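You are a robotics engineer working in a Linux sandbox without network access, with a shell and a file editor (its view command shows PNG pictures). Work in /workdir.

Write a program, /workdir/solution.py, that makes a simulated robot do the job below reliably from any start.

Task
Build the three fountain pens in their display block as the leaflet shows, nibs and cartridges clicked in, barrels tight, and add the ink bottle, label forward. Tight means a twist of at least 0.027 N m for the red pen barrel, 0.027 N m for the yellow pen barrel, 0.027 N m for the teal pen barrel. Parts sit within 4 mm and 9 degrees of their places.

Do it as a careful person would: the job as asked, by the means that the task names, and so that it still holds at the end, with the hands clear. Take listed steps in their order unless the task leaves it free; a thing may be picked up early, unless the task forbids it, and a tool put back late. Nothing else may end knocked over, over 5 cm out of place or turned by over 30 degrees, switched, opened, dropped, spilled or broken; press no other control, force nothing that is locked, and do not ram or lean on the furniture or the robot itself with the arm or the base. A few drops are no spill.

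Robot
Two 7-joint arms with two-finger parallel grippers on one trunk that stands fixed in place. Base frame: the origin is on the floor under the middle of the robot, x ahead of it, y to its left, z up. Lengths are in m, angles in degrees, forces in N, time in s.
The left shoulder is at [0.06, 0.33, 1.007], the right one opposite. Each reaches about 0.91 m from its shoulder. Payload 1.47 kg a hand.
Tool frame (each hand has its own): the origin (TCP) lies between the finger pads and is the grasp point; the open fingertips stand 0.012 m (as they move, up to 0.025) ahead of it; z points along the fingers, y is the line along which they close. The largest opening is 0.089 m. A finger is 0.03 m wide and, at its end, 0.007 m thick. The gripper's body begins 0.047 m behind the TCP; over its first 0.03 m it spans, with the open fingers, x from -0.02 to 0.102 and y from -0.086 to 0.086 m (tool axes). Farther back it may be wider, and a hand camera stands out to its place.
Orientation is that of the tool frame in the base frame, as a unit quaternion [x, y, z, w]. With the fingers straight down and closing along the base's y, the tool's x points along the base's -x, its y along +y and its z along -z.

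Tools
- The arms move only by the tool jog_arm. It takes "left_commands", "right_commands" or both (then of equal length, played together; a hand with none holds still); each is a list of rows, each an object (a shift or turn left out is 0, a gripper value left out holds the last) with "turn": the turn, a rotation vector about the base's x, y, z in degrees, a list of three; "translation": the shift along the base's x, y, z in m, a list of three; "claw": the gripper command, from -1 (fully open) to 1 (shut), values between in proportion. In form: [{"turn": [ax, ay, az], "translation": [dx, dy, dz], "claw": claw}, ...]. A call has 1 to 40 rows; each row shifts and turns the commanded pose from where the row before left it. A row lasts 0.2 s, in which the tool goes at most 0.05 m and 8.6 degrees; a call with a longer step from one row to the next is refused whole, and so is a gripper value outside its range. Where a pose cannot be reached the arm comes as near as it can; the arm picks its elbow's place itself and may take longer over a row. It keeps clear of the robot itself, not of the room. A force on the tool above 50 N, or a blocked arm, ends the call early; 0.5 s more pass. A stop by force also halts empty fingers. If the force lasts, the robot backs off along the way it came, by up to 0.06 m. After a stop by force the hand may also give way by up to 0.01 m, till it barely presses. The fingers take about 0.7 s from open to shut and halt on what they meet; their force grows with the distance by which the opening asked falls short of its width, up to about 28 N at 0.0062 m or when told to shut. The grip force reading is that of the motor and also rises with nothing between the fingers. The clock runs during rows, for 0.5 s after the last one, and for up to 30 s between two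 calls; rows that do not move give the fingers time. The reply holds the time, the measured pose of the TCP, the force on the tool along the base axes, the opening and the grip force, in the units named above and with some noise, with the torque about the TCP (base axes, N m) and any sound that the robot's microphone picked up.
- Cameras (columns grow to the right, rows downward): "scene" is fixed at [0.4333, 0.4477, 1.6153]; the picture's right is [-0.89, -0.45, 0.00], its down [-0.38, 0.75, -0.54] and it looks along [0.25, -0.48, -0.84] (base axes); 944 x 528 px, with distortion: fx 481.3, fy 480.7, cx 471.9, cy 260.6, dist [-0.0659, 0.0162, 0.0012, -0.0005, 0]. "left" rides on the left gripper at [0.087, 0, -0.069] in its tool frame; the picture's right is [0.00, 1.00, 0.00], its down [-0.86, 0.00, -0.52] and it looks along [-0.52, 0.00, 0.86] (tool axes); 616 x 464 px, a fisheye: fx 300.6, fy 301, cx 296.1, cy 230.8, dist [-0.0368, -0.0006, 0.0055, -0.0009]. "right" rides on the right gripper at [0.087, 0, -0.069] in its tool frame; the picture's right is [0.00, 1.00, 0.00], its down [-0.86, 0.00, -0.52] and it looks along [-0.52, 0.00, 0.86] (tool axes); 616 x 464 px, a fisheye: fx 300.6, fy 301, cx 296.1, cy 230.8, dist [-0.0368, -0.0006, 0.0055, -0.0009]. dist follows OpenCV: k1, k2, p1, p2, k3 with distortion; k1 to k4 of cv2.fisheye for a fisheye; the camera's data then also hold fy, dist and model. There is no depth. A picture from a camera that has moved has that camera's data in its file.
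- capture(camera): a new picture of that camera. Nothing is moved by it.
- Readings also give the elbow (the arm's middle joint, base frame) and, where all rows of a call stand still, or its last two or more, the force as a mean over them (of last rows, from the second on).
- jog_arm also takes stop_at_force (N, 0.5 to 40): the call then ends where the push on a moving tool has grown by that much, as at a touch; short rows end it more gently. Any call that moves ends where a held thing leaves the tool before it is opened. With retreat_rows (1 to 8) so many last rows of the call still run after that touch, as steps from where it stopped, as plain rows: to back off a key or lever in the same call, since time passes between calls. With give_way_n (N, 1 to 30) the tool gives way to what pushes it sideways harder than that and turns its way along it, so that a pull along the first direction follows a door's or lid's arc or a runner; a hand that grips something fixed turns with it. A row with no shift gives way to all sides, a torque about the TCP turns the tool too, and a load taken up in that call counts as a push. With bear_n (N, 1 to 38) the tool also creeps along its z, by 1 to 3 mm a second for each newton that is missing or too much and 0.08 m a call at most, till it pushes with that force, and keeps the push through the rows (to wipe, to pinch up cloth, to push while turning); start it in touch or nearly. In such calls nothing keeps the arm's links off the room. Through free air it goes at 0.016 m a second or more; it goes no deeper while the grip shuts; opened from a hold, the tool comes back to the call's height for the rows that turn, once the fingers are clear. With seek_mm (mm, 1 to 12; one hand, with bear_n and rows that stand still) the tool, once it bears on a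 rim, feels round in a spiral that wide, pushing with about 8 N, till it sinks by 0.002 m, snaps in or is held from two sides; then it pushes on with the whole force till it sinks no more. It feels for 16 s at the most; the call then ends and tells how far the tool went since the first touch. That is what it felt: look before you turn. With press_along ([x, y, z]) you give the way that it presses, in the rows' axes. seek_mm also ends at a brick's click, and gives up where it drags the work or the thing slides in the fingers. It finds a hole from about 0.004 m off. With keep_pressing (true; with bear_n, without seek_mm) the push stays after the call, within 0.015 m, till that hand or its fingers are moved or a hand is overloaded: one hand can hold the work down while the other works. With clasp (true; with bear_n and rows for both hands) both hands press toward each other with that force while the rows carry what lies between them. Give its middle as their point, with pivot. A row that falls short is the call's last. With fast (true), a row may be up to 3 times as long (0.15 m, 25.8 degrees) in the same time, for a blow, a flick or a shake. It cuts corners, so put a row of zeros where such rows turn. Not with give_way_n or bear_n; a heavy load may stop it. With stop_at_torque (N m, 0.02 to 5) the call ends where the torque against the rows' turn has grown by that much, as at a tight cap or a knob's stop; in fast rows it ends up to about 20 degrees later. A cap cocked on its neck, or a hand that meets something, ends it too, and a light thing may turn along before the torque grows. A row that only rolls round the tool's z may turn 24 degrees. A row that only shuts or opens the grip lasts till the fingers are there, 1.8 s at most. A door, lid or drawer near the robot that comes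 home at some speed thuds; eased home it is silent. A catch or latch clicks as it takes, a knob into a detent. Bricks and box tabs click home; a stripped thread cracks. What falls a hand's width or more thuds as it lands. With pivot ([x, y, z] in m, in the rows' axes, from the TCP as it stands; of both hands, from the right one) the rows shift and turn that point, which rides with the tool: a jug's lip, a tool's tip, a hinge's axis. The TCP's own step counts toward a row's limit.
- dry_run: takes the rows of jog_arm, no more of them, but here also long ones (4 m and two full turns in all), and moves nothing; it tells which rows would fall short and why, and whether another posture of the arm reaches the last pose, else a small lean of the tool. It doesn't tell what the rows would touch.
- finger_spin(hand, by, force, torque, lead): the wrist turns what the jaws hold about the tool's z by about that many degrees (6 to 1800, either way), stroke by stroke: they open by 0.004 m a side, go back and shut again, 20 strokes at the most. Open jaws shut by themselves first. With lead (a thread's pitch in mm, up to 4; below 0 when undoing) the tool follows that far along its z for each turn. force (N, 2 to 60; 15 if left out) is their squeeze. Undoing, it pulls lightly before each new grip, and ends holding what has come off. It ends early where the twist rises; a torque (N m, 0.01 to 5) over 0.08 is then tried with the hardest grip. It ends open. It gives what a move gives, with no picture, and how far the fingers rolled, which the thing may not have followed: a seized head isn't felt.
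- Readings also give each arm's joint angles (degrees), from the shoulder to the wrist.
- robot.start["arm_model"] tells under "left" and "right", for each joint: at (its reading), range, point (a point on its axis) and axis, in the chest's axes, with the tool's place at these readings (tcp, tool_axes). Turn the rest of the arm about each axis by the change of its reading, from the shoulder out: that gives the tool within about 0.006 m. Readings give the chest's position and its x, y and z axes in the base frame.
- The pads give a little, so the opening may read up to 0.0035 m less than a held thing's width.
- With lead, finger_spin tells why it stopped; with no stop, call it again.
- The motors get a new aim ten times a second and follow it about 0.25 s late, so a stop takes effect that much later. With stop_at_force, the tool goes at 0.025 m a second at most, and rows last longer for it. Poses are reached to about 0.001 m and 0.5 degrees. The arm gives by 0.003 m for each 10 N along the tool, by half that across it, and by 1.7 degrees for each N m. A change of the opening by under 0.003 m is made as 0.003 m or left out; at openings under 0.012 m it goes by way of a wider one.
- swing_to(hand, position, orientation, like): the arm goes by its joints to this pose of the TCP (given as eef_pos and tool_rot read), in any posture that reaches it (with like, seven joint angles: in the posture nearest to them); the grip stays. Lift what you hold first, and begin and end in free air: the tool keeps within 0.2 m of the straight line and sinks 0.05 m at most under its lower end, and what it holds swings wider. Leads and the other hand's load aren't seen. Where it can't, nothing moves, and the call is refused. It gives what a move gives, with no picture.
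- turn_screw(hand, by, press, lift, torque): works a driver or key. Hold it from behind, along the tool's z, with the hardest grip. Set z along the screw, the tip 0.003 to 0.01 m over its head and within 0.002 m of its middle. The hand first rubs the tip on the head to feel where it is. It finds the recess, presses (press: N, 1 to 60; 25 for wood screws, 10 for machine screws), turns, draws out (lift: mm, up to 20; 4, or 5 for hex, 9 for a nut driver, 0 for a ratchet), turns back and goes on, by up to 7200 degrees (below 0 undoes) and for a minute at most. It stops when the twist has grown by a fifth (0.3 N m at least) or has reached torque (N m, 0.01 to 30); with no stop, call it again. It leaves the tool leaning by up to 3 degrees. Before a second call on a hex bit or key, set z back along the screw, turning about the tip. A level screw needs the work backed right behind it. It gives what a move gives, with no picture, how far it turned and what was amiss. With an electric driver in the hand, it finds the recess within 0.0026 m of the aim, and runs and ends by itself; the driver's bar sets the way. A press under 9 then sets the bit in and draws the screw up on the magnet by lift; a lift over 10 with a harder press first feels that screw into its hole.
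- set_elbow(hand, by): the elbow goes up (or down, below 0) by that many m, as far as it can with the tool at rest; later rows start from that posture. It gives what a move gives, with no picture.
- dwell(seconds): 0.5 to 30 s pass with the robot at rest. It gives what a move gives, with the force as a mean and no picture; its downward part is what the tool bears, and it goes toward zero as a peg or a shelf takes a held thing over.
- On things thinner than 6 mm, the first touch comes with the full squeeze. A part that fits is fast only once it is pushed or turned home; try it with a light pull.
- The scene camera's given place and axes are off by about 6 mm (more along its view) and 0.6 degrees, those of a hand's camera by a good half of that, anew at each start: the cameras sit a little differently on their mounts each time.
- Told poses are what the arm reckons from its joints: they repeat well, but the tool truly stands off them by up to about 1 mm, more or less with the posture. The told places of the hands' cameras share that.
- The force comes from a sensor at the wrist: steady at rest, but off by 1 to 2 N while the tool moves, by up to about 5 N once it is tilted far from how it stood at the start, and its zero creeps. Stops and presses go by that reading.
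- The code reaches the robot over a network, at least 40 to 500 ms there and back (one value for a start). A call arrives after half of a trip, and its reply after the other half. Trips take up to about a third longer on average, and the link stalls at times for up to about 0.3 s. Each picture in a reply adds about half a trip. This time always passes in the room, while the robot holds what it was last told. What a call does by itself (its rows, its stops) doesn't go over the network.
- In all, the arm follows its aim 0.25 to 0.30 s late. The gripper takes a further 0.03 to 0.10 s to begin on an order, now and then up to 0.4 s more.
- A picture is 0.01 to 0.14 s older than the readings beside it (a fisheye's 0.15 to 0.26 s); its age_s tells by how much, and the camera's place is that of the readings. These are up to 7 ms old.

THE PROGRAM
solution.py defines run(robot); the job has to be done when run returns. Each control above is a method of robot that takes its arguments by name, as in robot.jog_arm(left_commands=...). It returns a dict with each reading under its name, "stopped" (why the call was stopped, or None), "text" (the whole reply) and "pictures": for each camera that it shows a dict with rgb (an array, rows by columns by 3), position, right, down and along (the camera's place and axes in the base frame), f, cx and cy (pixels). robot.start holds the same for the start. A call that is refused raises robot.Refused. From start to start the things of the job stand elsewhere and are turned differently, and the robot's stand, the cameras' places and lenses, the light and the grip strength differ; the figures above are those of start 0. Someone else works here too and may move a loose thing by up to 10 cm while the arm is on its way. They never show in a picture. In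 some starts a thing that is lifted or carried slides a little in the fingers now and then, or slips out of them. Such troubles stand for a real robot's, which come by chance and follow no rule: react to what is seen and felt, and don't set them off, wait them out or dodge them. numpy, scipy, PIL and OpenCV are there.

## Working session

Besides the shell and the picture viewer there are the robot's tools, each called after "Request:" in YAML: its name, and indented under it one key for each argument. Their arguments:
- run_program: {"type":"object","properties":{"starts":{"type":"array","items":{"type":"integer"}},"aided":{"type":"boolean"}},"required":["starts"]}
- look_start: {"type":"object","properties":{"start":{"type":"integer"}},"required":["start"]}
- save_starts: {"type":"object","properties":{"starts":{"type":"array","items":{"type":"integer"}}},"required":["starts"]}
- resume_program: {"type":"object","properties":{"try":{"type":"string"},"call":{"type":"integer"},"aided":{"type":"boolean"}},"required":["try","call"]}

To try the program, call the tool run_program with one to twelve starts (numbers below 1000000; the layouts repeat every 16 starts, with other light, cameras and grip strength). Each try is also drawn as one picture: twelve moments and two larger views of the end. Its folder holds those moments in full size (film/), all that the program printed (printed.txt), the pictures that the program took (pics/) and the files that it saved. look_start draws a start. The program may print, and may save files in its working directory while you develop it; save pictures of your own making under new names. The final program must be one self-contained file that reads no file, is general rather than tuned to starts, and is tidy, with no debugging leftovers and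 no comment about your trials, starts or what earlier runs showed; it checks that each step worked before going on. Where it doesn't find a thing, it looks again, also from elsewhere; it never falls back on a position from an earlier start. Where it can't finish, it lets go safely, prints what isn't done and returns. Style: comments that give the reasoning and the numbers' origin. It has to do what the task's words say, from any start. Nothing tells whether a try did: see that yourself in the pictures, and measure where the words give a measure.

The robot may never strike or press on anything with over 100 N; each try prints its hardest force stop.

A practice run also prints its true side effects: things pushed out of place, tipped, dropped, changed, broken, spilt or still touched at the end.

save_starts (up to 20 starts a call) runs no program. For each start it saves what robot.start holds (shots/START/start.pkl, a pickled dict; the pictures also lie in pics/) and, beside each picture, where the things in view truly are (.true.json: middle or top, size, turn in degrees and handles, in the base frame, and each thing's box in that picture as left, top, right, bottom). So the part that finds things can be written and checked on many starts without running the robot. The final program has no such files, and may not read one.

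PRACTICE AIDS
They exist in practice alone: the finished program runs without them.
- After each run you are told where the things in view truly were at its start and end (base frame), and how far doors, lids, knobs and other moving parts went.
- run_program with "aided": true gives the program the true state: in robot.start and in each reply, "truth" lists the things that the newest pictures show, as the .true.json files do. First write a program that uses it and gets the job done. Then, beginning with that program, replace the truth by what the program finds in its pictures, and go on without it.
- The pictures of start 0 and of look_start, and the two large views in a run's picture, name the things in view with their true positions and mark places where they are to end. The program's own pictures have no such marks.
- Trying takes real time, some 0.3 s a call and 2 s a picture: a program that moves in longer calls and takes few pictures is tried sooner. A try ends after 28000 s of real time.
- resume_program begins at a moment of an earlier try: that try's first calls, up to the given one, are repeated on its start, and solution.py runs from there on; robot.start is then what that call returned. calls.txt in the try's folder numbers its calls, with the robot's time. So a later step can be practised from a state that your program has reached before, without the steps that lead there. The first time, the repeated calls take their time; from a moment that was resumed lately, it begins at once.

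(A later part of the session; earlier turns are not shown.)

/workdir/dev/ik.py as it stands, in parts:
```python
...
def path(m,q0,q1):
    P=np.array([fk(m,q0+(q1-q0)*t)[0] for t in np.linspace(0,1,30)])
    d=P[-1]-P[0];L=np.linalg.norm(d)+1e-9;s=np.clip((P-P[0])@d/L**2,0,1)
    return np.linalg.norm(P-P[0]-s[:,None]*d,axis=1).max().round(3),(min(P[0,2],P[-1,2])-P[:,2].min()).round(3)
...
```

```bash
cd /workdir && python3 - <<'E'
from PIL import Image,ImageDraw
import glob,os
ims=[]
for s in range(157,169):
    p=sorted(glob.glob(f'runs/079_start{s}/pics/*_right.png'),key=lambda p:int(os.path.basename(p).split('_')[0]))[-1]
    im=Image.open(p).convert('RGB').crop((150,40,450,270));ImageDraw.Draw(im).text((4,4),str(s),fill='yellow');ims.append(im)
M=Image.new('RGB',(1200,690))
for i,im in enumerate(ims): M.paste(im,(i%4*300,i//4*230))
M.save('ends_079.png')
M=Image.new('RGB',(1200,460))
for i,n in enumerate((152,178,184,188,193,211,216,220)):
    im=Image.open(f'runs/079_start159/pics/{n}_left.png').convert('RGB').crop((146,60,446,290));ImageDraw.Draw(im).text((4,4),str(n),fill='yellow');M.paste(im,(i%4*300,i//4*230))
M.save('cap_159.png')
E
```

```text
(no output)
```

View /workdir/ends_079.png

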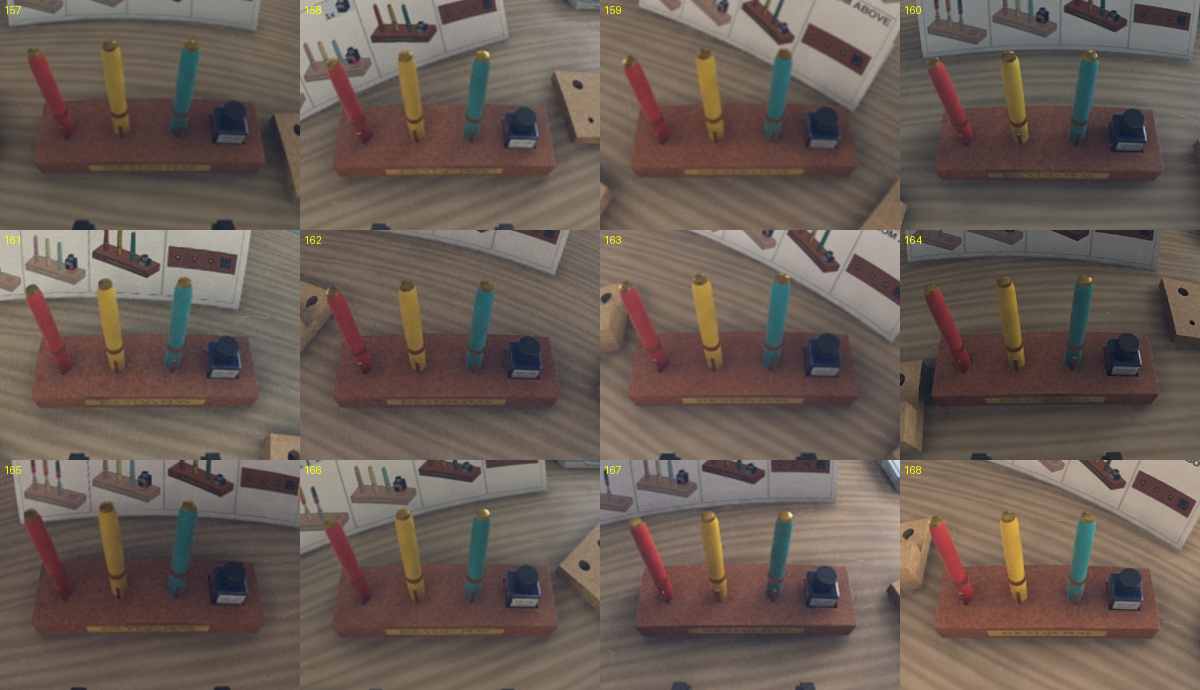

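View /workdir/cap_159.png

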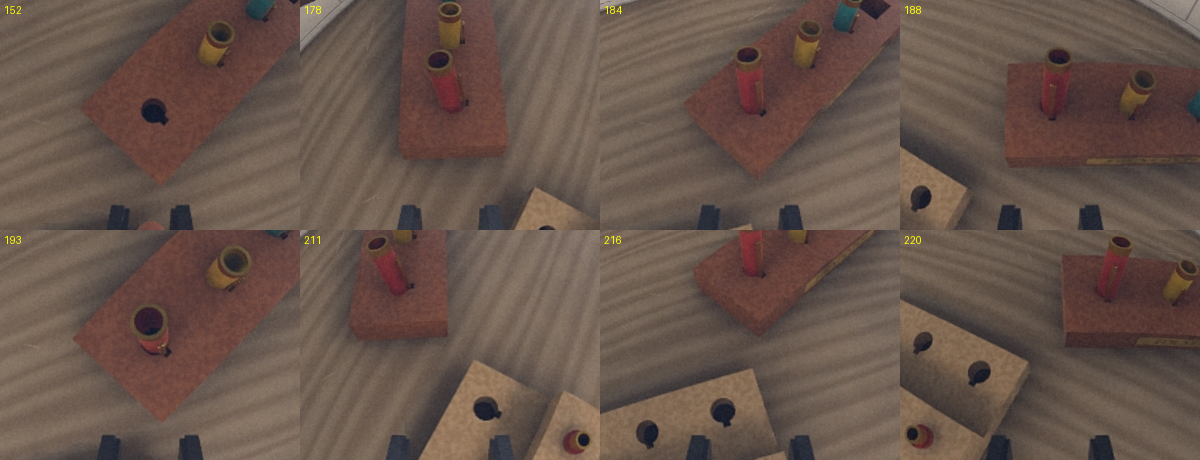

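Request:
run_program:
  starts: [169,170,171,172,173,174,175,176,177,178,179,180]

```text
start 169: the program ran to its end; ended at 970 s after 499 calls; force stops 0; side effects: none; picture: runs/080_start169/film.png
truly, at the start (base frame, m): pen display block middle [0.723, 0.003, 0.756], turned -78.0 degrees; red pen cap middle [0.71, 0.291, 0.775], turned -104.0 degrees; yellow pen cap middle [0.695, 0.233, 0.775], turned -104.0 degrees; teal pen cap middle [0.724, 0.35, 0.775], turned -104.0 degrees; square ink bottle middle [0.562, -0.156, 0.77], turned -38.0 degrees; red nib unit middle [0.636, 0.248, 0.785], turned -104.0 degrees; red ink cartridge middle [0.675, -0.321, 0.769], turned -88.0 degrees; red pen barrel middle [0.733, -0.259, 0.785], turned -88.0 degrees; yellow nib unit middle [0.664, 0.364, 0.785], turned -104.0 degrees; yellow ink cartridge middle [0.673, -0.261, 0.769], turned -88.0 degrees; yellow pen barrel middle [0.735, -0.319, 0.785], turned -88.0 degrees; teal nib unit middle [0.65, 0.306, 0.785], turned -104.0 degrees; teal ink cartridge middle [0.671, -0.201, 0.769], turned -88.0 degrees; teal pen barrel middle [0.731, -0.199, 0.785], turned -88.0 degrees; pack of birthday cards middle [0.566, -0.87, 0.95], turned -90.0 degrees; pack of birthday cards middle [0.7, -0.737, 0.95], turned 180.0 degrees
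truly, at the end (base frame, m): pen display block middle [0.723, 0.003, 0.756], turned -78.0 degrees; red pen cap middle [0.702, 0.091, 0.781], turned -77.0 degrees; yellow pen cap middle [0.714, 0.032, 0.781], turned -78.0 degrees; teal pen cap middle [0.728, -0.027, 0.781], turned -80.0 degrees; square ink bottle middle [0.741, -0.08, 0.78], turned -78.0 degrees; red nib unit middle [0.704, 0.091, 0.808], turned -77.0 degrees; red pen barrel middle [0.704, 0.091, 0.858], turned -60.0 degrees; yellow nib unit middle [0.716, 0.033, 0.808], turned -79.0 degrees; yellow pen barrel middle [0.716, 0.033, 0.858], turned -62.0 degrees; teal nib unit middle [0.729, -0.026, 0.808], turned -82.0 degrees; teal ink cartridge middle [0.729, -0.026, 0.836], turned -81.0 degrees; teal pen barrel middle [0.729, -0.026, 0.858], turned -78.0 degrees; pen parts rack middle [0.682, 0.298, 0.765], turned -104.0 degrees; pen parts rack middle [0.703, -0.26, 0.75], turned -88.0 degrees
Done.

start 170: the program ran to its end; ended at 1154 s after 497 calls; force stops 0; side effects: none; picture: runs/080_start170/film.png
truly, at the start (base frame, m): pen display block middle [0.696, -0.012, 0.756], turned -97.0 degrees; red pen cap middle [0.646, 0.237, 0.775], turned -87.0 degrees; yellow pen cap middle [0.649, 0.177, 0.775], turned -87.0 degrees; teal pen cap middle [0.642, 0.296, 0.775], turned -87.0 degrees; square ink bottle middle [0.55, -0.202, 0.77], turned -77.0 degrees; red nib unit middle [0.588, 0.173, 0.785], turned -87.0 degrees; red ink cartridge middle [0.706, -0.311, 0.769], turned -105.0 degrees; red pen barrel middle [0.779, -0.269, 0.785], turned -105.0 degrees; yellow nib unit middle [0.58, 0.293, 0.785], turned -87.0 degrees; yellow ink cartridge middle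 [0.721, -0.254, 0.769], turned -105.0 degrees; yellow pen barrel middle [0.764, -0.327, 0.785], turned -105.0 degrees; teal nib unit middle [0.584, 0.233, 0.785], turned -87.0 degrees; teal ink cartridge middle [0.737, -0.196, 0.769], turned -105.0 degrees; teal pen barrel middle [0.795, -0.211, 0.785], turned -105.0 degrees; pen parts rack middle [0.617, 0.235, 0.765], turned -87.0 degrees
truly, at the end (base frame, m): pen display block middle [0.696, -0.012, 0.756], turned -97.0 degrees; red pen cap middle [0.705, 0.077, 0.781], turned -96.0 degrees; yellow pen cap middle [0.699, 0.018, 0.781], turned -98.0 degrees; teal pen cap middle [0.691, -0.042, 0.781], turned -100.0 degrees; square ink bottle middle [0.687, -0.097, 0.78], turned -96.0 degrees; red nib unit middle [0.707, 0.077, 0.808], turned -96.0 degrees; red pen barrel middle [0.707, 0.077, 0.858], turned -75.0 degrees; yellow nib unit middle [0.7, 0.018, 0.808], turned -96.0 degrees; yellow pen barrel middle [0.7, 0.018, 0.858], turned -75.0 degrees; teal nib unit middle [0.692, -0.042, 0.808], turned -100.0 degrees; teal ink cartridge middle [0.692, -0.042, 0.836], turned -94.0 degrees; teal pen barrel middle [0.692, -0.042, 0.858], turned -90.0 degrees; pen parts rack middle [0.617, 0.235, 0.765], turned -87.0 degrees; pen parts rack middle [0.75, -0.265, 0.75], turned -104.0 degrees
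Done.

start 171: the program ran to its end; ended at 970 s after 481 calls; force stops 0; side effects: none; picture: runs/080_start171/film.png
truly, at the start (base frame, m): pen display block middle [0.749, -0.017, 0.756], turned -93.0 degrees; red pen cap middle [0.742, 0.247, 0.775], turned -74.0 degrees; yellow pen cap middle [0.759, 0.189, 0.775], turned -74.0 degrees; teal pen cap middle [0.725, 0.304, 0.775], turned -74.0 degrees; square ink bottle middle [0.572, -0.232, 0.77], turned -86.0 degrees; red nib unit middle [0.7, 0.172, 0.785], turned -74.0 degrees; red ink cartridge middle [0.675, -0.335, 0.769], turned -96.0 degrees; red pen barrel middle [0.741, -0.282, 0.785], turned -96.0 degrees; yellow nib unit middle [0.666, 0.287, 0.785], turned -74.0 degrees; yellow ink cartridge middle [0.681, -0.275, 0.769], turned -96.0 degrees; yellow pen barrel middle [0.734, -0.342, 0.785], turned -96.0 degrees; teal nib unit middle [0.683, 0.229, 0.785], turned -74.0 degrees; teal ink cartridge middle [0.688, -0.216, 0.769], turned -96.0 degrees; teal pen barrel middle [0.747, -0.222, 0.785], turned -96.0 degrees; pen parts rack middle [0.711, -0.279, 0.75], turned -96.0 degrees
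truly, at the end (base frame, m): pen display block middle [0.749, -0.017, 0.756], turned -93.0 degrees; red pen cap middle [0.751, 0.073, 0.781], turned -94.0 degrees; yellow pen cap middle [0.748, 0.013, 0.781], turned -94.0 degrees; teal pen cap middle [0.746, -0.047, 0.781], turned -95.0 degrees; square ink bottle middle [0.746, -0.102, 0.78], turned -93.0 degrees; red nib unit middle [0.752, 0.073, 0.808], turned -93.0 degrees; red pen barrel middle [0.752, 0.072, 0.858], turned -70.0 degrees; yellow nib unit middle [0.75, 0.013, 0.808], turned -94.0 degrees; yellow pen barrel middle [0.75, 0.013, 0.858], turned -70.0 degrees; teal nib unit middle [0.747, -0.047, 0.808], turned -94.0 degrees; teal ink cartridge middle [0.747, -0.047, 0.836], turned -85.0 degrees; teal pen barrel middle [0.747, -0.047, 0.858], turned -83.0 degrees; pen parts rack middle [0.714, 0.239, 0.765], turned -74.0 degrees; pen parts rack middle [0.711, -0.279, 0.75], turned -96.0 degrees
Done.

start 172: the program ran to its end; ended at 1150 s after 488 calls; force stops 0; side effects: none; picture: runs/080_start172/film.png
truly, at the start (base frame, m): pen display block middle [0.699, -0.007, 0.756], turned -64.0 degrees; red pen cap middle [0.765, 0.283, 0.775], turned -89.0 degrees; yellow pen cap middle [0.765, 0.223, 0.775], turned -89.0 degrees; teal pen cap middle [0.764, 0.343, 0.775], turned -89.0 degrees; square ink bottle middle [0.574, -0.195, 0.77], turned -64.0 degrees; red nib unit middle [0.704, 0.223, 0.785], turned -89.0 degrees; red ink cartridge middle [0.664, -0.343, 0.769], turned -103.0 degrees; red pen barrel middle [0.736, -0.299, 0.785], turned -103.0 degrees; yellow nib unit middle [0.702, 0.343, 0.785], turned -89.0 degrees; yellow ink cartridge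 middle [0.677, -0.285, 0.769], turned -103.0 degrees; yellow pen barrel middle [0.722, -0.357, 0.785], turned -103.0 degrees; teal nib unit middle [0.703, 0.283, 0.785], turned -89.0 degrees; teal ink cartridge middle [0.691, -0.227, 0.769], turned -103.0 degrees; teal pen barrel middle [0.749, -0.24, 0.785], turned -103.0 degrees; pen parts rack middle [0.706, -0.292, 0.75], turned -103.0 degrees
truly, at the end (base frame, m): pen display block middle [0.699, -0.007, 0.756], turned -64.0 degrees; red pen cap middle [0.658, 0.073, 0.781], turned -67.0 degrees; yellow pen cap middle [0.684, 0.02, 0.781], turned -60.0 degrees; teal pen cap middle [0.71, -0.034, 0.781], turned -62.0 degrees; square ink bottle middle [0.736, -0.082, 0.78], turned -64.0 degrees; red nib unit middle [0.66, 0.074, 0.808], turned -68.0 degrees; red pen barrel middle [0.66, 0.074, 0.858], turned -75.0 degrees; yellow nib unit middle [0.686, 0.02, 0.808], turned -61.0 degrees; yellow pen barrel middle [0.686, 0.02, 0.858], turned -67.0 degrees; teal nib unit middle [0.712, -0.034, 0.808], turned -63.0 degrees; teal ink cartridge middle [0.712, -0.034, 0.836], turned -86.0 degrees; teal pen barrel middle [0.712, -0.034, 0.858], turned -84.0 degrees; pen parts rack middle [0.706, -0.292, 0.75], turned -103.0 degrees; pen parts rack middle [0.736, 0.283, 0.765], turned -89.0 degrees
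Done.

start 173: the program ran to its end; ended at 1108 s after 500 calls; force stops 0; side effects: none; picture: runs/080_start173/film.png
truly, at the start (base frame, m): pen display block middle [0.711, -0.015, 0.756], turned -85.0 degrees; red pen cap middle [0.709, 0.289, 0.775], turned -61.0 degrees; yellow pen cap middle [0.738, 0.237, 0.775], turned -61.0 degrees; teal pen cap middle [0.68, 0.341, 0.775], turned -61.0 degrees; square ink bottle middle [0.586, -0.099, 0.77], turned -78.0 degrees; red nib unit middle [0.684, 0.206, 0.785], turned -61.0 degrees; red ink cartridge middle [0.701, -0.328, 0.769], turned -80.0 degrees; red pen barrel middle [0.75, -0.259, 0.785], turned -80.0 degrees; yellow nib unit middle [0.626, 0.311, 0.785], turned -61.0 degrees; yellow ink cartridge middle [0.69, -0.269, 0.769], turned -80.0 degrees; yellow pen barrel middle [0.76, -0.318, 0.785], turned -80.0 degrees; teal nib unit middle [0.655, 0.259, 0.785], turned -61.0 degrees; teal ink cartridge middle [0.68, -0.21, 0.769], turned -80.0 degrees; teal pen barrel middle [0.739, -0.2, 0.785], turned -80.0 degrees; pack of birthday cards middle [0.566, -0.87, 0.95], turned -90.0 degrees; pen parts rack middle [0.684, 0.275, 0.765], turned -61.0 degrees
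truly, at the end (base frame, m): pen display block middle [0.711, -0.015, 0.756], turned -85.0 degrees; red pen cap middle [0.7, 0.074, 0.781], turned -83.0 degrees; yellow pen cap middle [0.706, 0.015, 0.781], turned -82.0 degrees; teal pen cap middle [0.712, -0.045, 0.781], turned -86.0 degrees; square ink bottle middle [0.718, -0.1, 0.78], turned -85.0 degrees; red nib unit middle [0.702, 0.075, 0.808], turned -82.0 degrees; red pen barrel middle [0.702, 0.075, 0.858], turned -49.0 degrees; yellow nib unit middle [0.708, 0.015, 0.808], turned -81.0 degrees; yellow pen barrel middle [0.708, 0.015, 0.858], turned -48.0 degrees; teal nib unit middle [0.713, -0.045, 0.808], turned -87.0 degrees; teal ink cartridge middle [0.713, -0.045, 0.836], turned -70.0 degrees; teal pen barrel middle [0.713, -0.045, 0.858], turned -70.0 degrees; pen parts rack middle [0.684, 0.273, 0.765], turned -61.0 degrees; pen parts rack middle [0.72, -0.264, 0.75], turned -80.0 degrees
Done.

start 174: the program ran to its end; ended at 1135 s after 526 calls; force stops 0; side effects: none; picture: runs/080_start174/film.png
truly, at the start (base frame, m): pen display block middle [0.773, 0.016, 0.756], turned -113.0 degrees; red pen cap middle [0.628, 0.145, 0.775], turned -100.0 degrees; yellow pen cap middle [0.617, 0.086, 0.775], turned -100.0 degrees; teal pen cap middle [0.638, 0.204, 0.775], turned -100.0 degrees; square ink bottle middle [0.548, -0.064, 0.77], turned -80.0 degrees; red nib unit middle [0.557, 0.097, 0.785], turned -100.0 degrees; red ink cartridge middle [0.689, -0.288, 0.769], turned -109.0 degrees; red pen barrel middle [0.765, -0.25, 0.785], turned -109.0 degrees; yellow nib unit middle [0.578, 0.215, 0.785], turned -100.0 degrees; yellow ink cartridge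 middle [0.708, -0.231, 0.769], turned -109.0 degrees; yellow pen barrel middle [0.746, -0.307, 0.785], turned -109.0 degrees; teal nib unit middle [0.567, 0.156, 0.785], turned -100.0 degrees; teal ink cartridge middle [0.727, -0.174, 0.769], turned -109.0 degrees; teal pen barrel middle [0.784, -0.193, 0.785], turned -109.0 degrees; pen parts rack middle [0.6, 0.15, 0.765], turned -100.0 degrees; pack of birthday cards middle [0.566, -0.87, 0.95], turned -90.0 degrees
truly, at the end (base frame, m): pen display block middle [0.773, 0.016, 0.756], turned -113.0 degrees; red pen cap middle [0.807, 0.099, 0.781], turned -115.0 degrees; yellow pen cap middle [0.783, 0.044, 0.781], turned -115.0 degrees; teal pen cap middle [0.759, -0.01, 0.781], turned -116.0 degrees; square ink bottle middle [0.74, -0.062, 0.78], turned -114.0 degrees; red pen barrel middle [0.808, 0.099, 0.858], turned -85.0 degrees; yellow nib unit middle [0.785, 0.044, 0.808], turned -116.0 degrees; yellow pen barrel middle [0.785, 0.044, 0.858], turned -85.0 degrees; teal nib unit middle [0.76, -0.011, 0.808], turned -115.0 degrees; teal ink cartridge middle [0.76, -0.011, 0.836], turned -99.0 degrees; teal pen barrel middle [0.76, -0.011, 0.858], turned -97.0 degrees; pen parts rack middle [0.6, 0.149, 0.765], turned -100.0 degrees; pen parts rack middle [0.736, -0.242, 0.75], turned -108.0 degrees
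Done.

start 175: the program ran to its end; ended at 1037 s after 515 calls; force stops 0; side effects: none; picture: runs/080_start175/film.png
truly, at the start (base frame, m): pen display block middle [0.762, -0.009, 0.756], turned -65.0 degrees; red pen cap middle [0.622, 0.197, 0.775], turned -94.0 degrees; yellow pen cap middle [0.618, 0.137, 0.775], turned -94.0 degrees; teal pen cap middle [0.627, 0.256, 0.775], turned -94.0 degrees; square ink bottle middle [0.586, -0.255, 0.77], turned -70.0 degrees; red nib unit middle [0.556, 0.142, 0.785], turned -94.0 degrees; red ink cartridge middle [0.668, -0.308, 0.769], turned -110.0 degrees; red pen barrel middle [0.745, -0.273, 0.785], turned -110.0 degrees; yellow nib unit middle [0.566, 0.261, 0.785], turned -94.0 degrees; yellow ink cartridge middle [0.689, -0.252, 0.769], turned -110.0 degrees; yellow pen barrel middle [0.724, -0.329, 0.785], turned -110.0 degrees; teal nib unit middle [0.561, 0.201, 0.785], turned -94.0 degrees; teal ink cartridge middle [0.71, -0.195, 0.769], turned -110.0 degrees; teal pen barrel middle [0.766, -0.216, 0.785], turned -110.0 degrees; pen parts rack middle [0.594, 0.199, 0.765], turned -94.0 degrees; pen parts rack middle [0.717, -0.262, 0.75], turned -110.0 degrees
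truly, at the end (base frame, m): pen display block middle [0.762, -0.009, 0.756], turned -65.0 degrees; red pen cap middle [0.722, 0.072, 0.781], turned -65.0 degrees; yellow pen cap middle [0.748, 0.017, 0.781], turned -63.0 degrees; teal pen cap middle [0.773, -0.037, 0.781], turned -65.0 degrees; square ink bottle middle [0.799, -0.084, 0.78], turned -65.0 degrees; red nib unit middle [0.724, 0.072, 0.808], turned -65.0 degrees; red pen barrel middle [0.724, 0.072, 0.858], turned -85.0 degrees; yellow nib unit middle [0.749, 0.018, 0.808], turned -63.0 degrees; yellow pen barrel middle [0.749, 0.018, 0.858], turned -81.0 degrees; teal nib unit middle [0.774, -0.036, 0.808], turned -62.0 degrees; teal ink cartridge middle [0.774, -0.036, 0.836], turned -99.0 degrees; teal pen barrel middle [0.774, -0.036, 0.858], turned -96.0 degrees; pen parts rack middle [0.593, 0.198, 0.765], turned -94.0 degrees; pen parts rack middle [0.717, -0.262, 0.75], turned -111.0 degrees
Done.

start 176: the program ran to its end; ended at 1092 s after 509 calls; force stops 0; side effects: none; picture: runs/080_start176/film.png
truly, at the start (base frame, m): pen display block middle [0.775, 0.008, 0.756], turned -94.0 degrees; red pen cap middle [0.712, 0.274, 0.775], turned -105.0 degrees; yellow pen cap middle [0.696, 0.215, 0.775], turned -105.0 degrees; teal pen cap middle [0.727, 0.332, 0.775], turned -105.0 degrees; square ink bottle middle [0.578, -0.17, 0.77], turned -58.0 degrees; red nib unit middle [0.637, 0.231, 0.785], turned -105.0 degrees; red ink cartridge middle [0.705, -0.338, 0.769], turned -84.0 degrees; red pen barrel middle [0.758, -0.271, 0.785], turned -84.0 degrees; yellow nib unit middle [0.667, 0.347, 0.785], turned -105.0 degrees; yellow ink cartridge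 middle [0.699, -0.278, 0.769], turned -84.0 degrees; yellow pen barrel middle [0.765, -0.331, 0.785], turned -84.0 degrees; teal nib unit middle [0.652, 0.289, 0.785], turned -105.0 degrees; teal ink cartridge middle [0.692, -0.218, 0.769], turned -84.0 degrees; teal pen barrel middle [0.752, -0.212, 0.785], turned -84.0 degrees; pack of birthday cards middle [0.566, -0.87, 0.95], turned -90.0 degrees; pack of birthday cards middle [0.7, -0.737, 1.197], turned -180.0 degrees
truly, at the end (base frame, m): pen display block middle [0.775, 0.008, 0.756], turned -94.0 degrees; red pen cap middle [0.779, 0.098, 0.781], turned -95.0 degrees; yellow pen cap middle [0.774, 0.038, 0.781], turned -92.0 degrees; teal pen cap middle [0.772, -0.022, 0.781], turned -96.0 degrees; square ink bottle middle [0.77, -0.077, 0.78], turned -94.0 degrees; red nib unit middle [0.78, 0.098, 0.808], turned -95.0 degrees; red pen barrel middle [0.78, 0.098, 0.858], turned -59.0 degrees; yellow nib unit middle [0.775, 0.038, 0.808], turned -90.0 degrees; yellow pen barrel middle [0.775, 0.038, 0.858], turned -53.0 degrees; teal nib unit middle [0.773, -0.022, 0.808], turned -96.0 degrees; teal ink cartridge middle [0.773, -0.022, 0.836], turned -72.0 degrees; teal pen barrel middle [0.773, -0.022, 0.858], turned -71.0 degrees; pen parts rack middle [0.684, 0.281, 0.765], turned -105.0 degrees; pen parts rack middle [0.729, -0.275, 0.75], turned -84.0 degrees
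Done.

start 177: the program ran to its end; ended at 2120 s after 1003 calls; force stops 0; side effects: none; picture: runs/080_start177/film.png
truly, at the start (base frame, m): pen display block middle [0.791, -0.009, 0.756], turned -78.0 degrees; red pen cap middle [0.643, 0.234, 0.775], turned -103.0 degrees; yellow pen cap middle [0.63, 0.176, 0.775], turned -103.0 degrees; teal pen cap middle [0.657, 0.292, 0.775], turned -103.0 degrees; square ink bottle middle [0.607, -0.105, 0.77], turned -72.0 degrees; red nib unit middle [0.57, 0.19, 0.785], turned -103.0 degrees; red ink cartridge middle [0.671, -0.316, 0.769], turned -85.0 degrees; red pen barrel middle [0.725, -0.251, 0.785], turned -85.0 degrees; yellow nib unit middle [0.597, 0.306, 0.785], turned -103.0 degrees; yellow ink cartridge middle [0.666, -0.256, 0.769], turned -85.0 degrees; yellow pen barrel middle [0.731, -0.311, 0.785], turned -85.0 degrees; teal nib unit middle [0.583, 0.248, 0.785], turned -103.0 degrees; teal ink cartridge middle [0.661, -0.196, 0.769], turned -85.0 degrees; teal pen barrel middle [0.72, -0.191, 0.785], turned -85.0 degrees; pen parts rack middle [0.615, 0.241, 0.765], turned -103.0 degrees; pack of birthday cards middle [0.566, -0.87, 0.95], turned -90.0 degrees
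truly, at the end (base frame, m): pen display block middle [0.792, -0.008, 0.756], turned -79.0 degrees; red pen cap middle [0.772, 0.079, 0.781], turned -79.0 degrees; yellow pen cap middle [0.784, 0.02, 0.781], turned -76.0 degrees; teal pen cap middle [0.796, -0.038, 0.781], turned -79.0 degrees; square ink bottle middle [0.809, -0.093, 0.78], turned -79.0 degrees; red nib unit middle [0.774, 0.08, 0.808], turned -79.0 degrees; red pen barrel middle [0.774, 0.079, 0.858], turned -62.0 degrees; yellow nib unit middle [0.785, 0.021, 0.808], turned -77.0 degrees; yellow pen barrel middle [0.785, 0.021, 0.858], turned -59.0 degrees; teal nib unit middle [0.797, -0.038, 0.808], turned -83.0 degrees; teal ink cartridge middle [0.797, -0.038, 0.836], turned -89.0 degrees; teal pen barrel middle [0.797, -0.038, 0.858], turned -80.0 degrees; pen parts rack middle [0.616, 0.24, 0.765], turned -103.0 degrees; pen parts rack middle [0.696, -0.254, 0.75], turned -85.0 degrees
red cap: it does not go all the way down
red cap: its clip does not go into the notch
Done.

start 178: the program ran to its end; ended at 1216 s after 626 calls; force stops 0; side effects: none; picture: runs/080_start178/film.png
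truly, at the start (base frame, m): pen display block middle [0.689, -0.001, 0.756], turned -69.0 degrees; red pen cap middle [0.737, 0.28, 0.775], turned -98.0 degrees; yellow pen cap middle [0.729, 0.221, 0.775], turned -98.0 degrees; teal pen cap middle [0.745, 0.34, 0.775], turned -98.0 degrees; square ink bottle middle [0.581, -0.23, 0.77], turned -47.0 degrees; red nib unit middle [0.668, 0.229, 0.785], turned -98.0 degrees; red ink cartridge middle [0.704, -0.331, 0.769], turned -114.0 degrees; red pen barrel middle [0.784, -0.301, 0.785], turned -114.0 degrees; yellow nib unit middle [0.684, 0.348, 0.785], turned -98.0 degrees; yellow ink cartridge middle [0.729, -0.276, 0.769], turned -114.0 degrees; yellow pen barrel middle [0.759, -0.355, 0.785], turned -114.0 degrees; teal nib unit middle [0.676, 0.288, 0.785], turned -98.0 degrees; teal ink cartridge middle [0.754, -0.221, 0.769], turned -114.0 degrees; teal pen barrel middle [0.808, -0.246, 0.785], turned -114.0 degrees; pack of birthday cards middle [0.566, -0.87, 0.95], turned -90.0 degrees; pen parts rack middle [0.708, 0.284, 0.765], turned -98.0 degrees
truly, at the end (base frame, m): pen display block middle [0.689, -0.001, 0.756], turned -69.0 degrees; red pen cap middle [0.654, 0.082, 0.781], turned -67.0 degrees; yellow pen cap middle [0.678, 0.027, 0.781], turned -68.0 degrees; teal pen cap middle [0.699, -0.03, 0.781], turned -69.0 degrees; square ink bottle middle [0.721, -0.08, 0.78], turned -69.0 degrees; red nib unit middle [0.656, 0.082, 0.808], turned -68.0 degrees; red pen barrel middle [0.656, 0.082, 0.858], turned -81.0 degrees; yellow nib unit middle [0.679, 0.027, 0.808], turned -68.0 degrees; yellow pen barrel middle [0.679, 0.027, 0.858], turned -80.0 degrees; teal nib unit middle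 [0.7, -0.029, 0.808], turned -67.0 degrees; teal pen barrel middle [0.7, -0.029, 0.858], turned -93.0 degrees; pen parts rack middle [0.707, 0.283, 0.765], turned -98.0 degrees; pen parts rack middle [0.756, -0.289, 0.75], turned -114.0 degrees
ink bottle: stopped in row 5 (right hand): the held thing left the tool; the commanded pose is now the measured one
ink bottle: stopped in row 5 (right hand): the held thing left the tool; the commanded pose is now the measured one
Done.

start 179: the program ran to its end; ended at 1034 s after 501 calls; force stops 0; side effects: none; picture: runs/080_start179/film.png
truly, at the start (base frame, m): pen display block middle [0.739, 0.003, 0.756], turned -63.0 degrees; red pen cap middle [0.726, 0.285, 0.775], turned -57.0 degrees; yellow pen cap middle [0.759, 0.235, 0.775], turned -57.0 degrees; teal pen cap middle [0.694, 0.335, 0.775], turned -57.0 degrees; square ink bottle middle [0.555, -0.118, 0.77], turned -89.0 degrees; red nib unit middle [0.707, 0.201, 0.785], turned -57.0 degrees; red ink cartridge middle [0.67, -0.33, 0.769], turned -120.0 degrees; red pen barrel middle [0.752, -0.308, 0.785], turned -120.0 degrees; yellow nib unit middle [0.642, 0.302, 0.785], turned -57.0 degrees; yellow ink cartridge middle [0.7, -0.278, 0.769], turned -120.0 degrees; yellow pen barrel middle [0.722, -0.36, 0.785], turned -120.0 degrees; teal nib unit middle [0.674, 0.252, 0.785], turned -57.0 degrees; teal ink cartridge middle [0.729, -0.226, 0.769], turned -120.0 degrees; teal pen barrel middle [0.781, -0.256, 0.785], turned -120.0 degrees; pen parts rack middle [0.726, -0.293, 0.75], turned -120.0 degrees
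truly, at the end (base frame, m): pen display block middle [0.739, 0.003, 0.756], turned -63.0 degrees; red pen cap middle [0.697, 0.082, 0.781], turned -61.0 degrees; yellow pen cap middle [0.724, 0.029, 0.781], turned -60.0 degrees; teal pen cap middle [0.751, -0.025, 0.781], turned -62.0 degrees; square ink bottle middle [0.777, -0.074, 0.78], turned -63.0 degrees; red nib unit middle [0.698, 0.083, 0.808], turned -60.0 degrees; red pen barrel middle [0.698, 0.083, 0.858], turned -84.0 degrees; yellow nib unit middle [0.725, 0.029, 0.808], turned -59.0 degrees; yellow pen barrel middle [0.725, 0.029, 0.858], turned -84.0 degrees; teal nib unit middle [0.752, -0.025, 0.808], turned -62.0 degrees; teal ink cartridge middle [0.752, -0.025, 0.836], turned -104.0 degrees; teal pen barrel middle [0.752, -0.025, 0.858], turned -98.0 degrees; pen parts rack middle [0.702, 0.269, 0.765], turned -57.0 degrees; pen parts rack middle [0.726, -0.293, 0.75], turned -120.0 degrees
Done.

start 180: the program ran to its end; ended at 1066 s after 555 calls; force stops 0; side effects: none; picture: runs/080_start180/film.png
truly, at the start (base frame, m): pen display block middle [0.696, 0.024, 0.756], turned -96.0 degrees; red pen cap middle [0.705, 0.262, 0.775], turned -93.0 degrees; yellow pen cap middle [0.702, 0.202, 0.775], turned -93.0 degrees; teal pen cap middle [0.707, 0.322, 0.775], turned -93.0 degrees; square ink bottle middle [0.574, -0.187, 0.77], turned -55.0 degrees; red nib unit middle [0.64, 0.205, 0.785], turned -93.0 degrees; red ink cartridge middle [0.729, -0.305, 0.769], turned -99.0 degrees; red pen barrel middle [0.798, -0.255, 0.785], turned -99.0 degrees; yellow nib unit middle [0.646, 0.325, 0.785], turned -93.0 degrees; yellow ink cartridge middle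 [0.739, -0.245, 0.769], turned -99.0 degrees; yellow pen barrel middle [0.788, -0.314, 0.785], turned -99.0 degrees; teal nib unit middle [0.643, 0.265, 0.785], turned -93.0 degrees; teal ink cartridge middle [0.748, -0.186, 0.769], turned -99.0 degrees; teal pen barrel middle [0.807, -0.196, 0.785], turned -99.0 degrees; pen parts rack middle [0.768, -0.25, 0.75], turned -99.0 degrees
truly, at the end (base frame, m): pen display block middle [0.696, 0.024, 0.756], turned -96.0 degrees; red pen cap middle [0.704, 0.114, 0.781], turned -97.0 degrees; yellow pen cap middle [0.697, 0.054, 0.781], turned -99.0 degrees; teal pen cap middle [0.69, -0.006, 0.781], turned -98.0 degrees; square ink bottle middle [0.686, -0.06, 0.78], turned -97.0 degrees; red nib unit middle [0.705, 0.113, 0.808], turned -99.0 degrees; red pen barrel middle [0.705, 0.113, 0.858], turned -73.0 degrees; yellow nib unit middle [0.699, 0.054, 0.808], turned -98.0 degrees; yellow pen barrel middle [0.699, 0.054, 0.858], turned -69.0 degrees; teal nib unit middle [0.692, -0.006, 0.808], turned -99.0 degrees; teal ink cartridge middle [0.692, -0.006, 0.836], turned -82.0 degrees; teal pen barrel middle [0.692, -0.006, 0.858], turned -81.0 degrees; pen parts rack middle [0.676, 0.265, 0.765], turned -93.0 degrees; pen parts rack middle [0.768, -0.252, 0.75], turned -99.0 degrees
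Done.
```

```bash
cd /workdir && python3 - <<'E'
from PIL import Image,ImageDraw
import glob,os
num=lambda p:int(os.path.basename(p).split('_')[0])
M=Image.new('RGB',(1200,690))
for i,s in enumerate(range(169,181)):
    p=sorted(glob.glob(f'runs/080_start{s}/pics/*_right.png'),key=num)[-1]
    im=Image.open(p).convert('RGB').crop((150,40,450,270));ImageDraw.Draw(im).text((4,4),str(s),fill='yellow');M.paste(im,(i%4*300,i//4*230))
M.save('ends_080.png')
ps=sorted(glob.glob('runs/080_start178/pics/*_right.png'),key=num)[-24:]
M=Image.new('RGB',(1200,600))
for i,p in enumerate(ps):
    im=Image.open(p).convert('RGB').crop((96,30,496,330)).resize((200,150));ImageDraw.Draw(im).text((4,4),str(num(p)),fill='yellow');M.paste(im,(i%6*200,i//6*150))
M.save('bottle_178.png')
ps=[p for p in sorted(glob.glob('runs/080_start177/pics/*_left.png'),key=num) if num(p)>140]
print([num(p) for p in ps])
ps=ps[:72:3]
M=Image.new('RGB',(1200,600))
for i,p in enumerate(ps):
    im=Image.open(p).convert('RGB').crop((156,50,436,260)).resize((200,150));ImageDraw.Draw(im).text((4,4),str(num(p)),fill='yellow');M.paste(im,(i%6*200,i//6*150))
M.save('cap_177.png')
E
```

```text
[142, 148, 156, 182, 187, 192, 196, 202, 215, 219, 224, 228, 233, 237, 241, 246, 284, 305, 309, 314, 318, 324, 328, 332, 336, 341, 346, 379, 391, 395, 399, 404, 425, 430, 434, 439, 458, 462, 466, 471, 500, 546, 550, 554, 558, 564, 568, 572, 576, 580, 586, 620, 624, 628, 632, 636, 642, 656, 660, 664, 668, 673, 678, 685, 699, 706, 721, 728, 841, 912]
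```

View /workdir/ends_080.png

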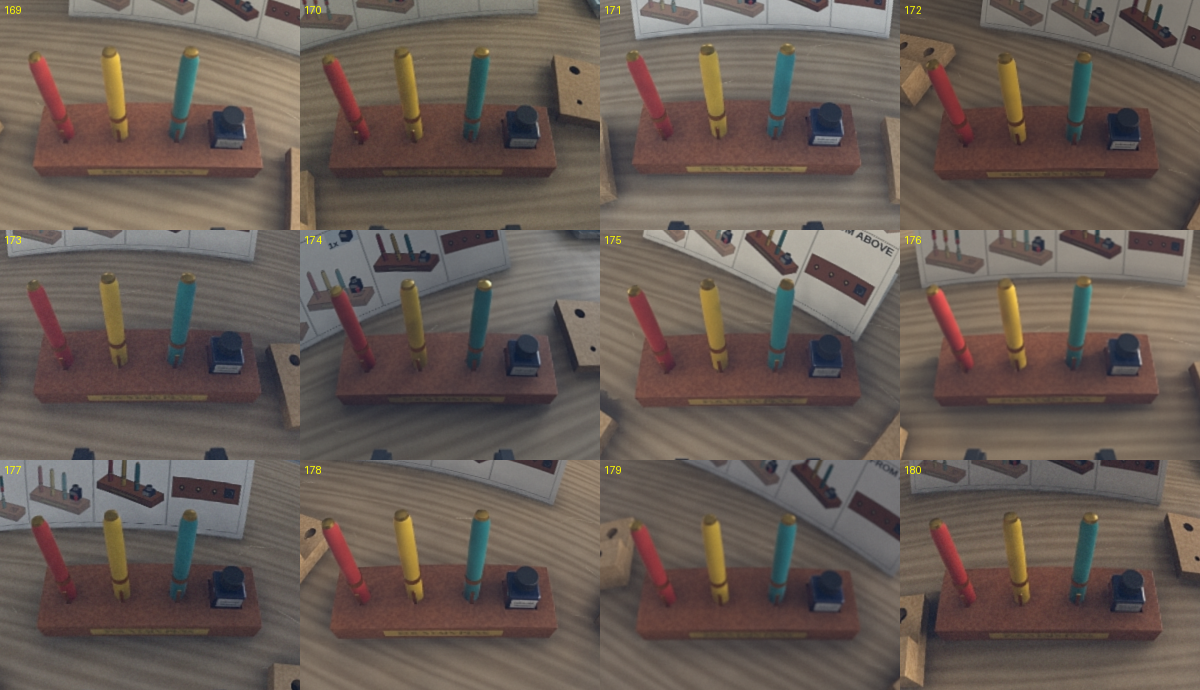

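View /workdir/bottle_178.png

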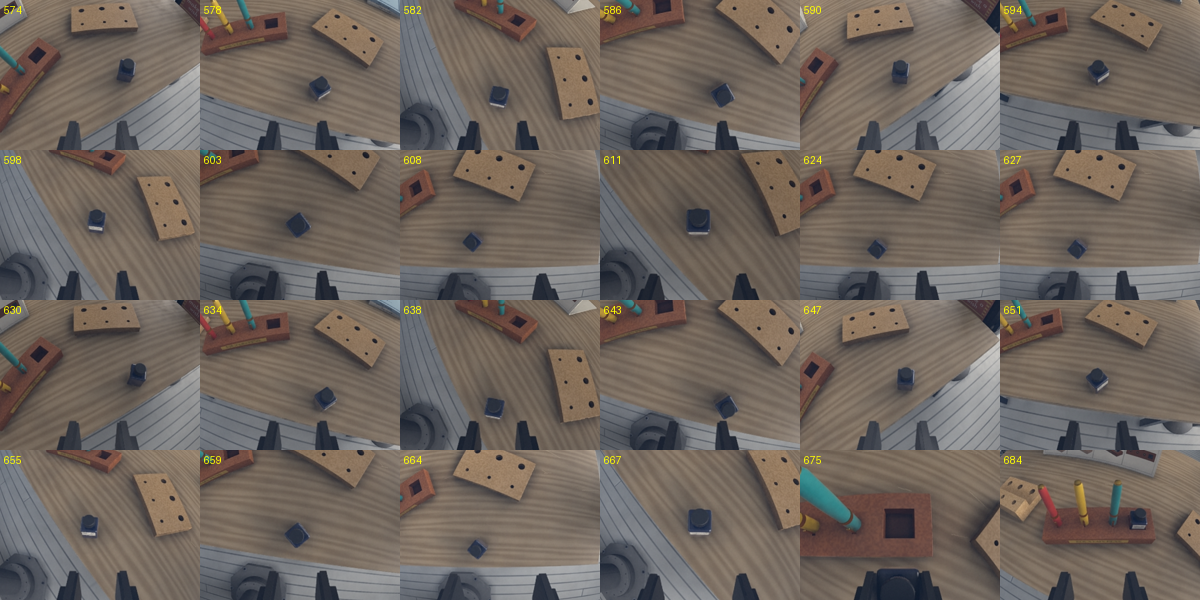

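View /workdir/cap_177.png

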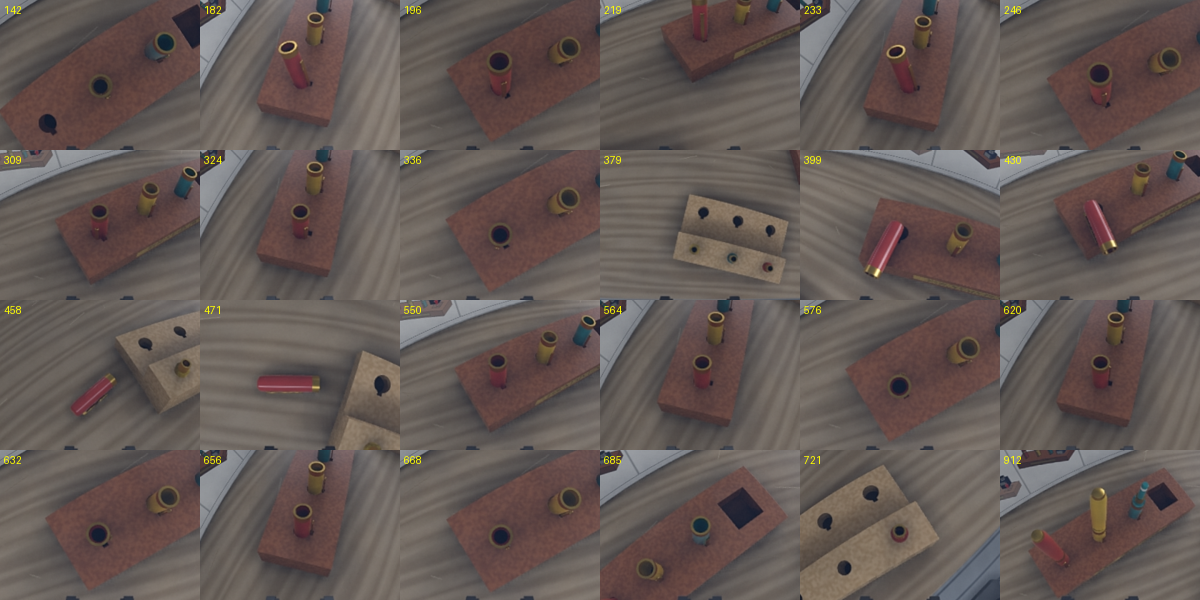

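```bash
cd /workdir && cmp solution.py final_v11.py && cmp solution.py runs/080_start180/solution.py && echo same && grep -c -E "open\(|pickle|truth" solution.py
```

```text
same
0
```

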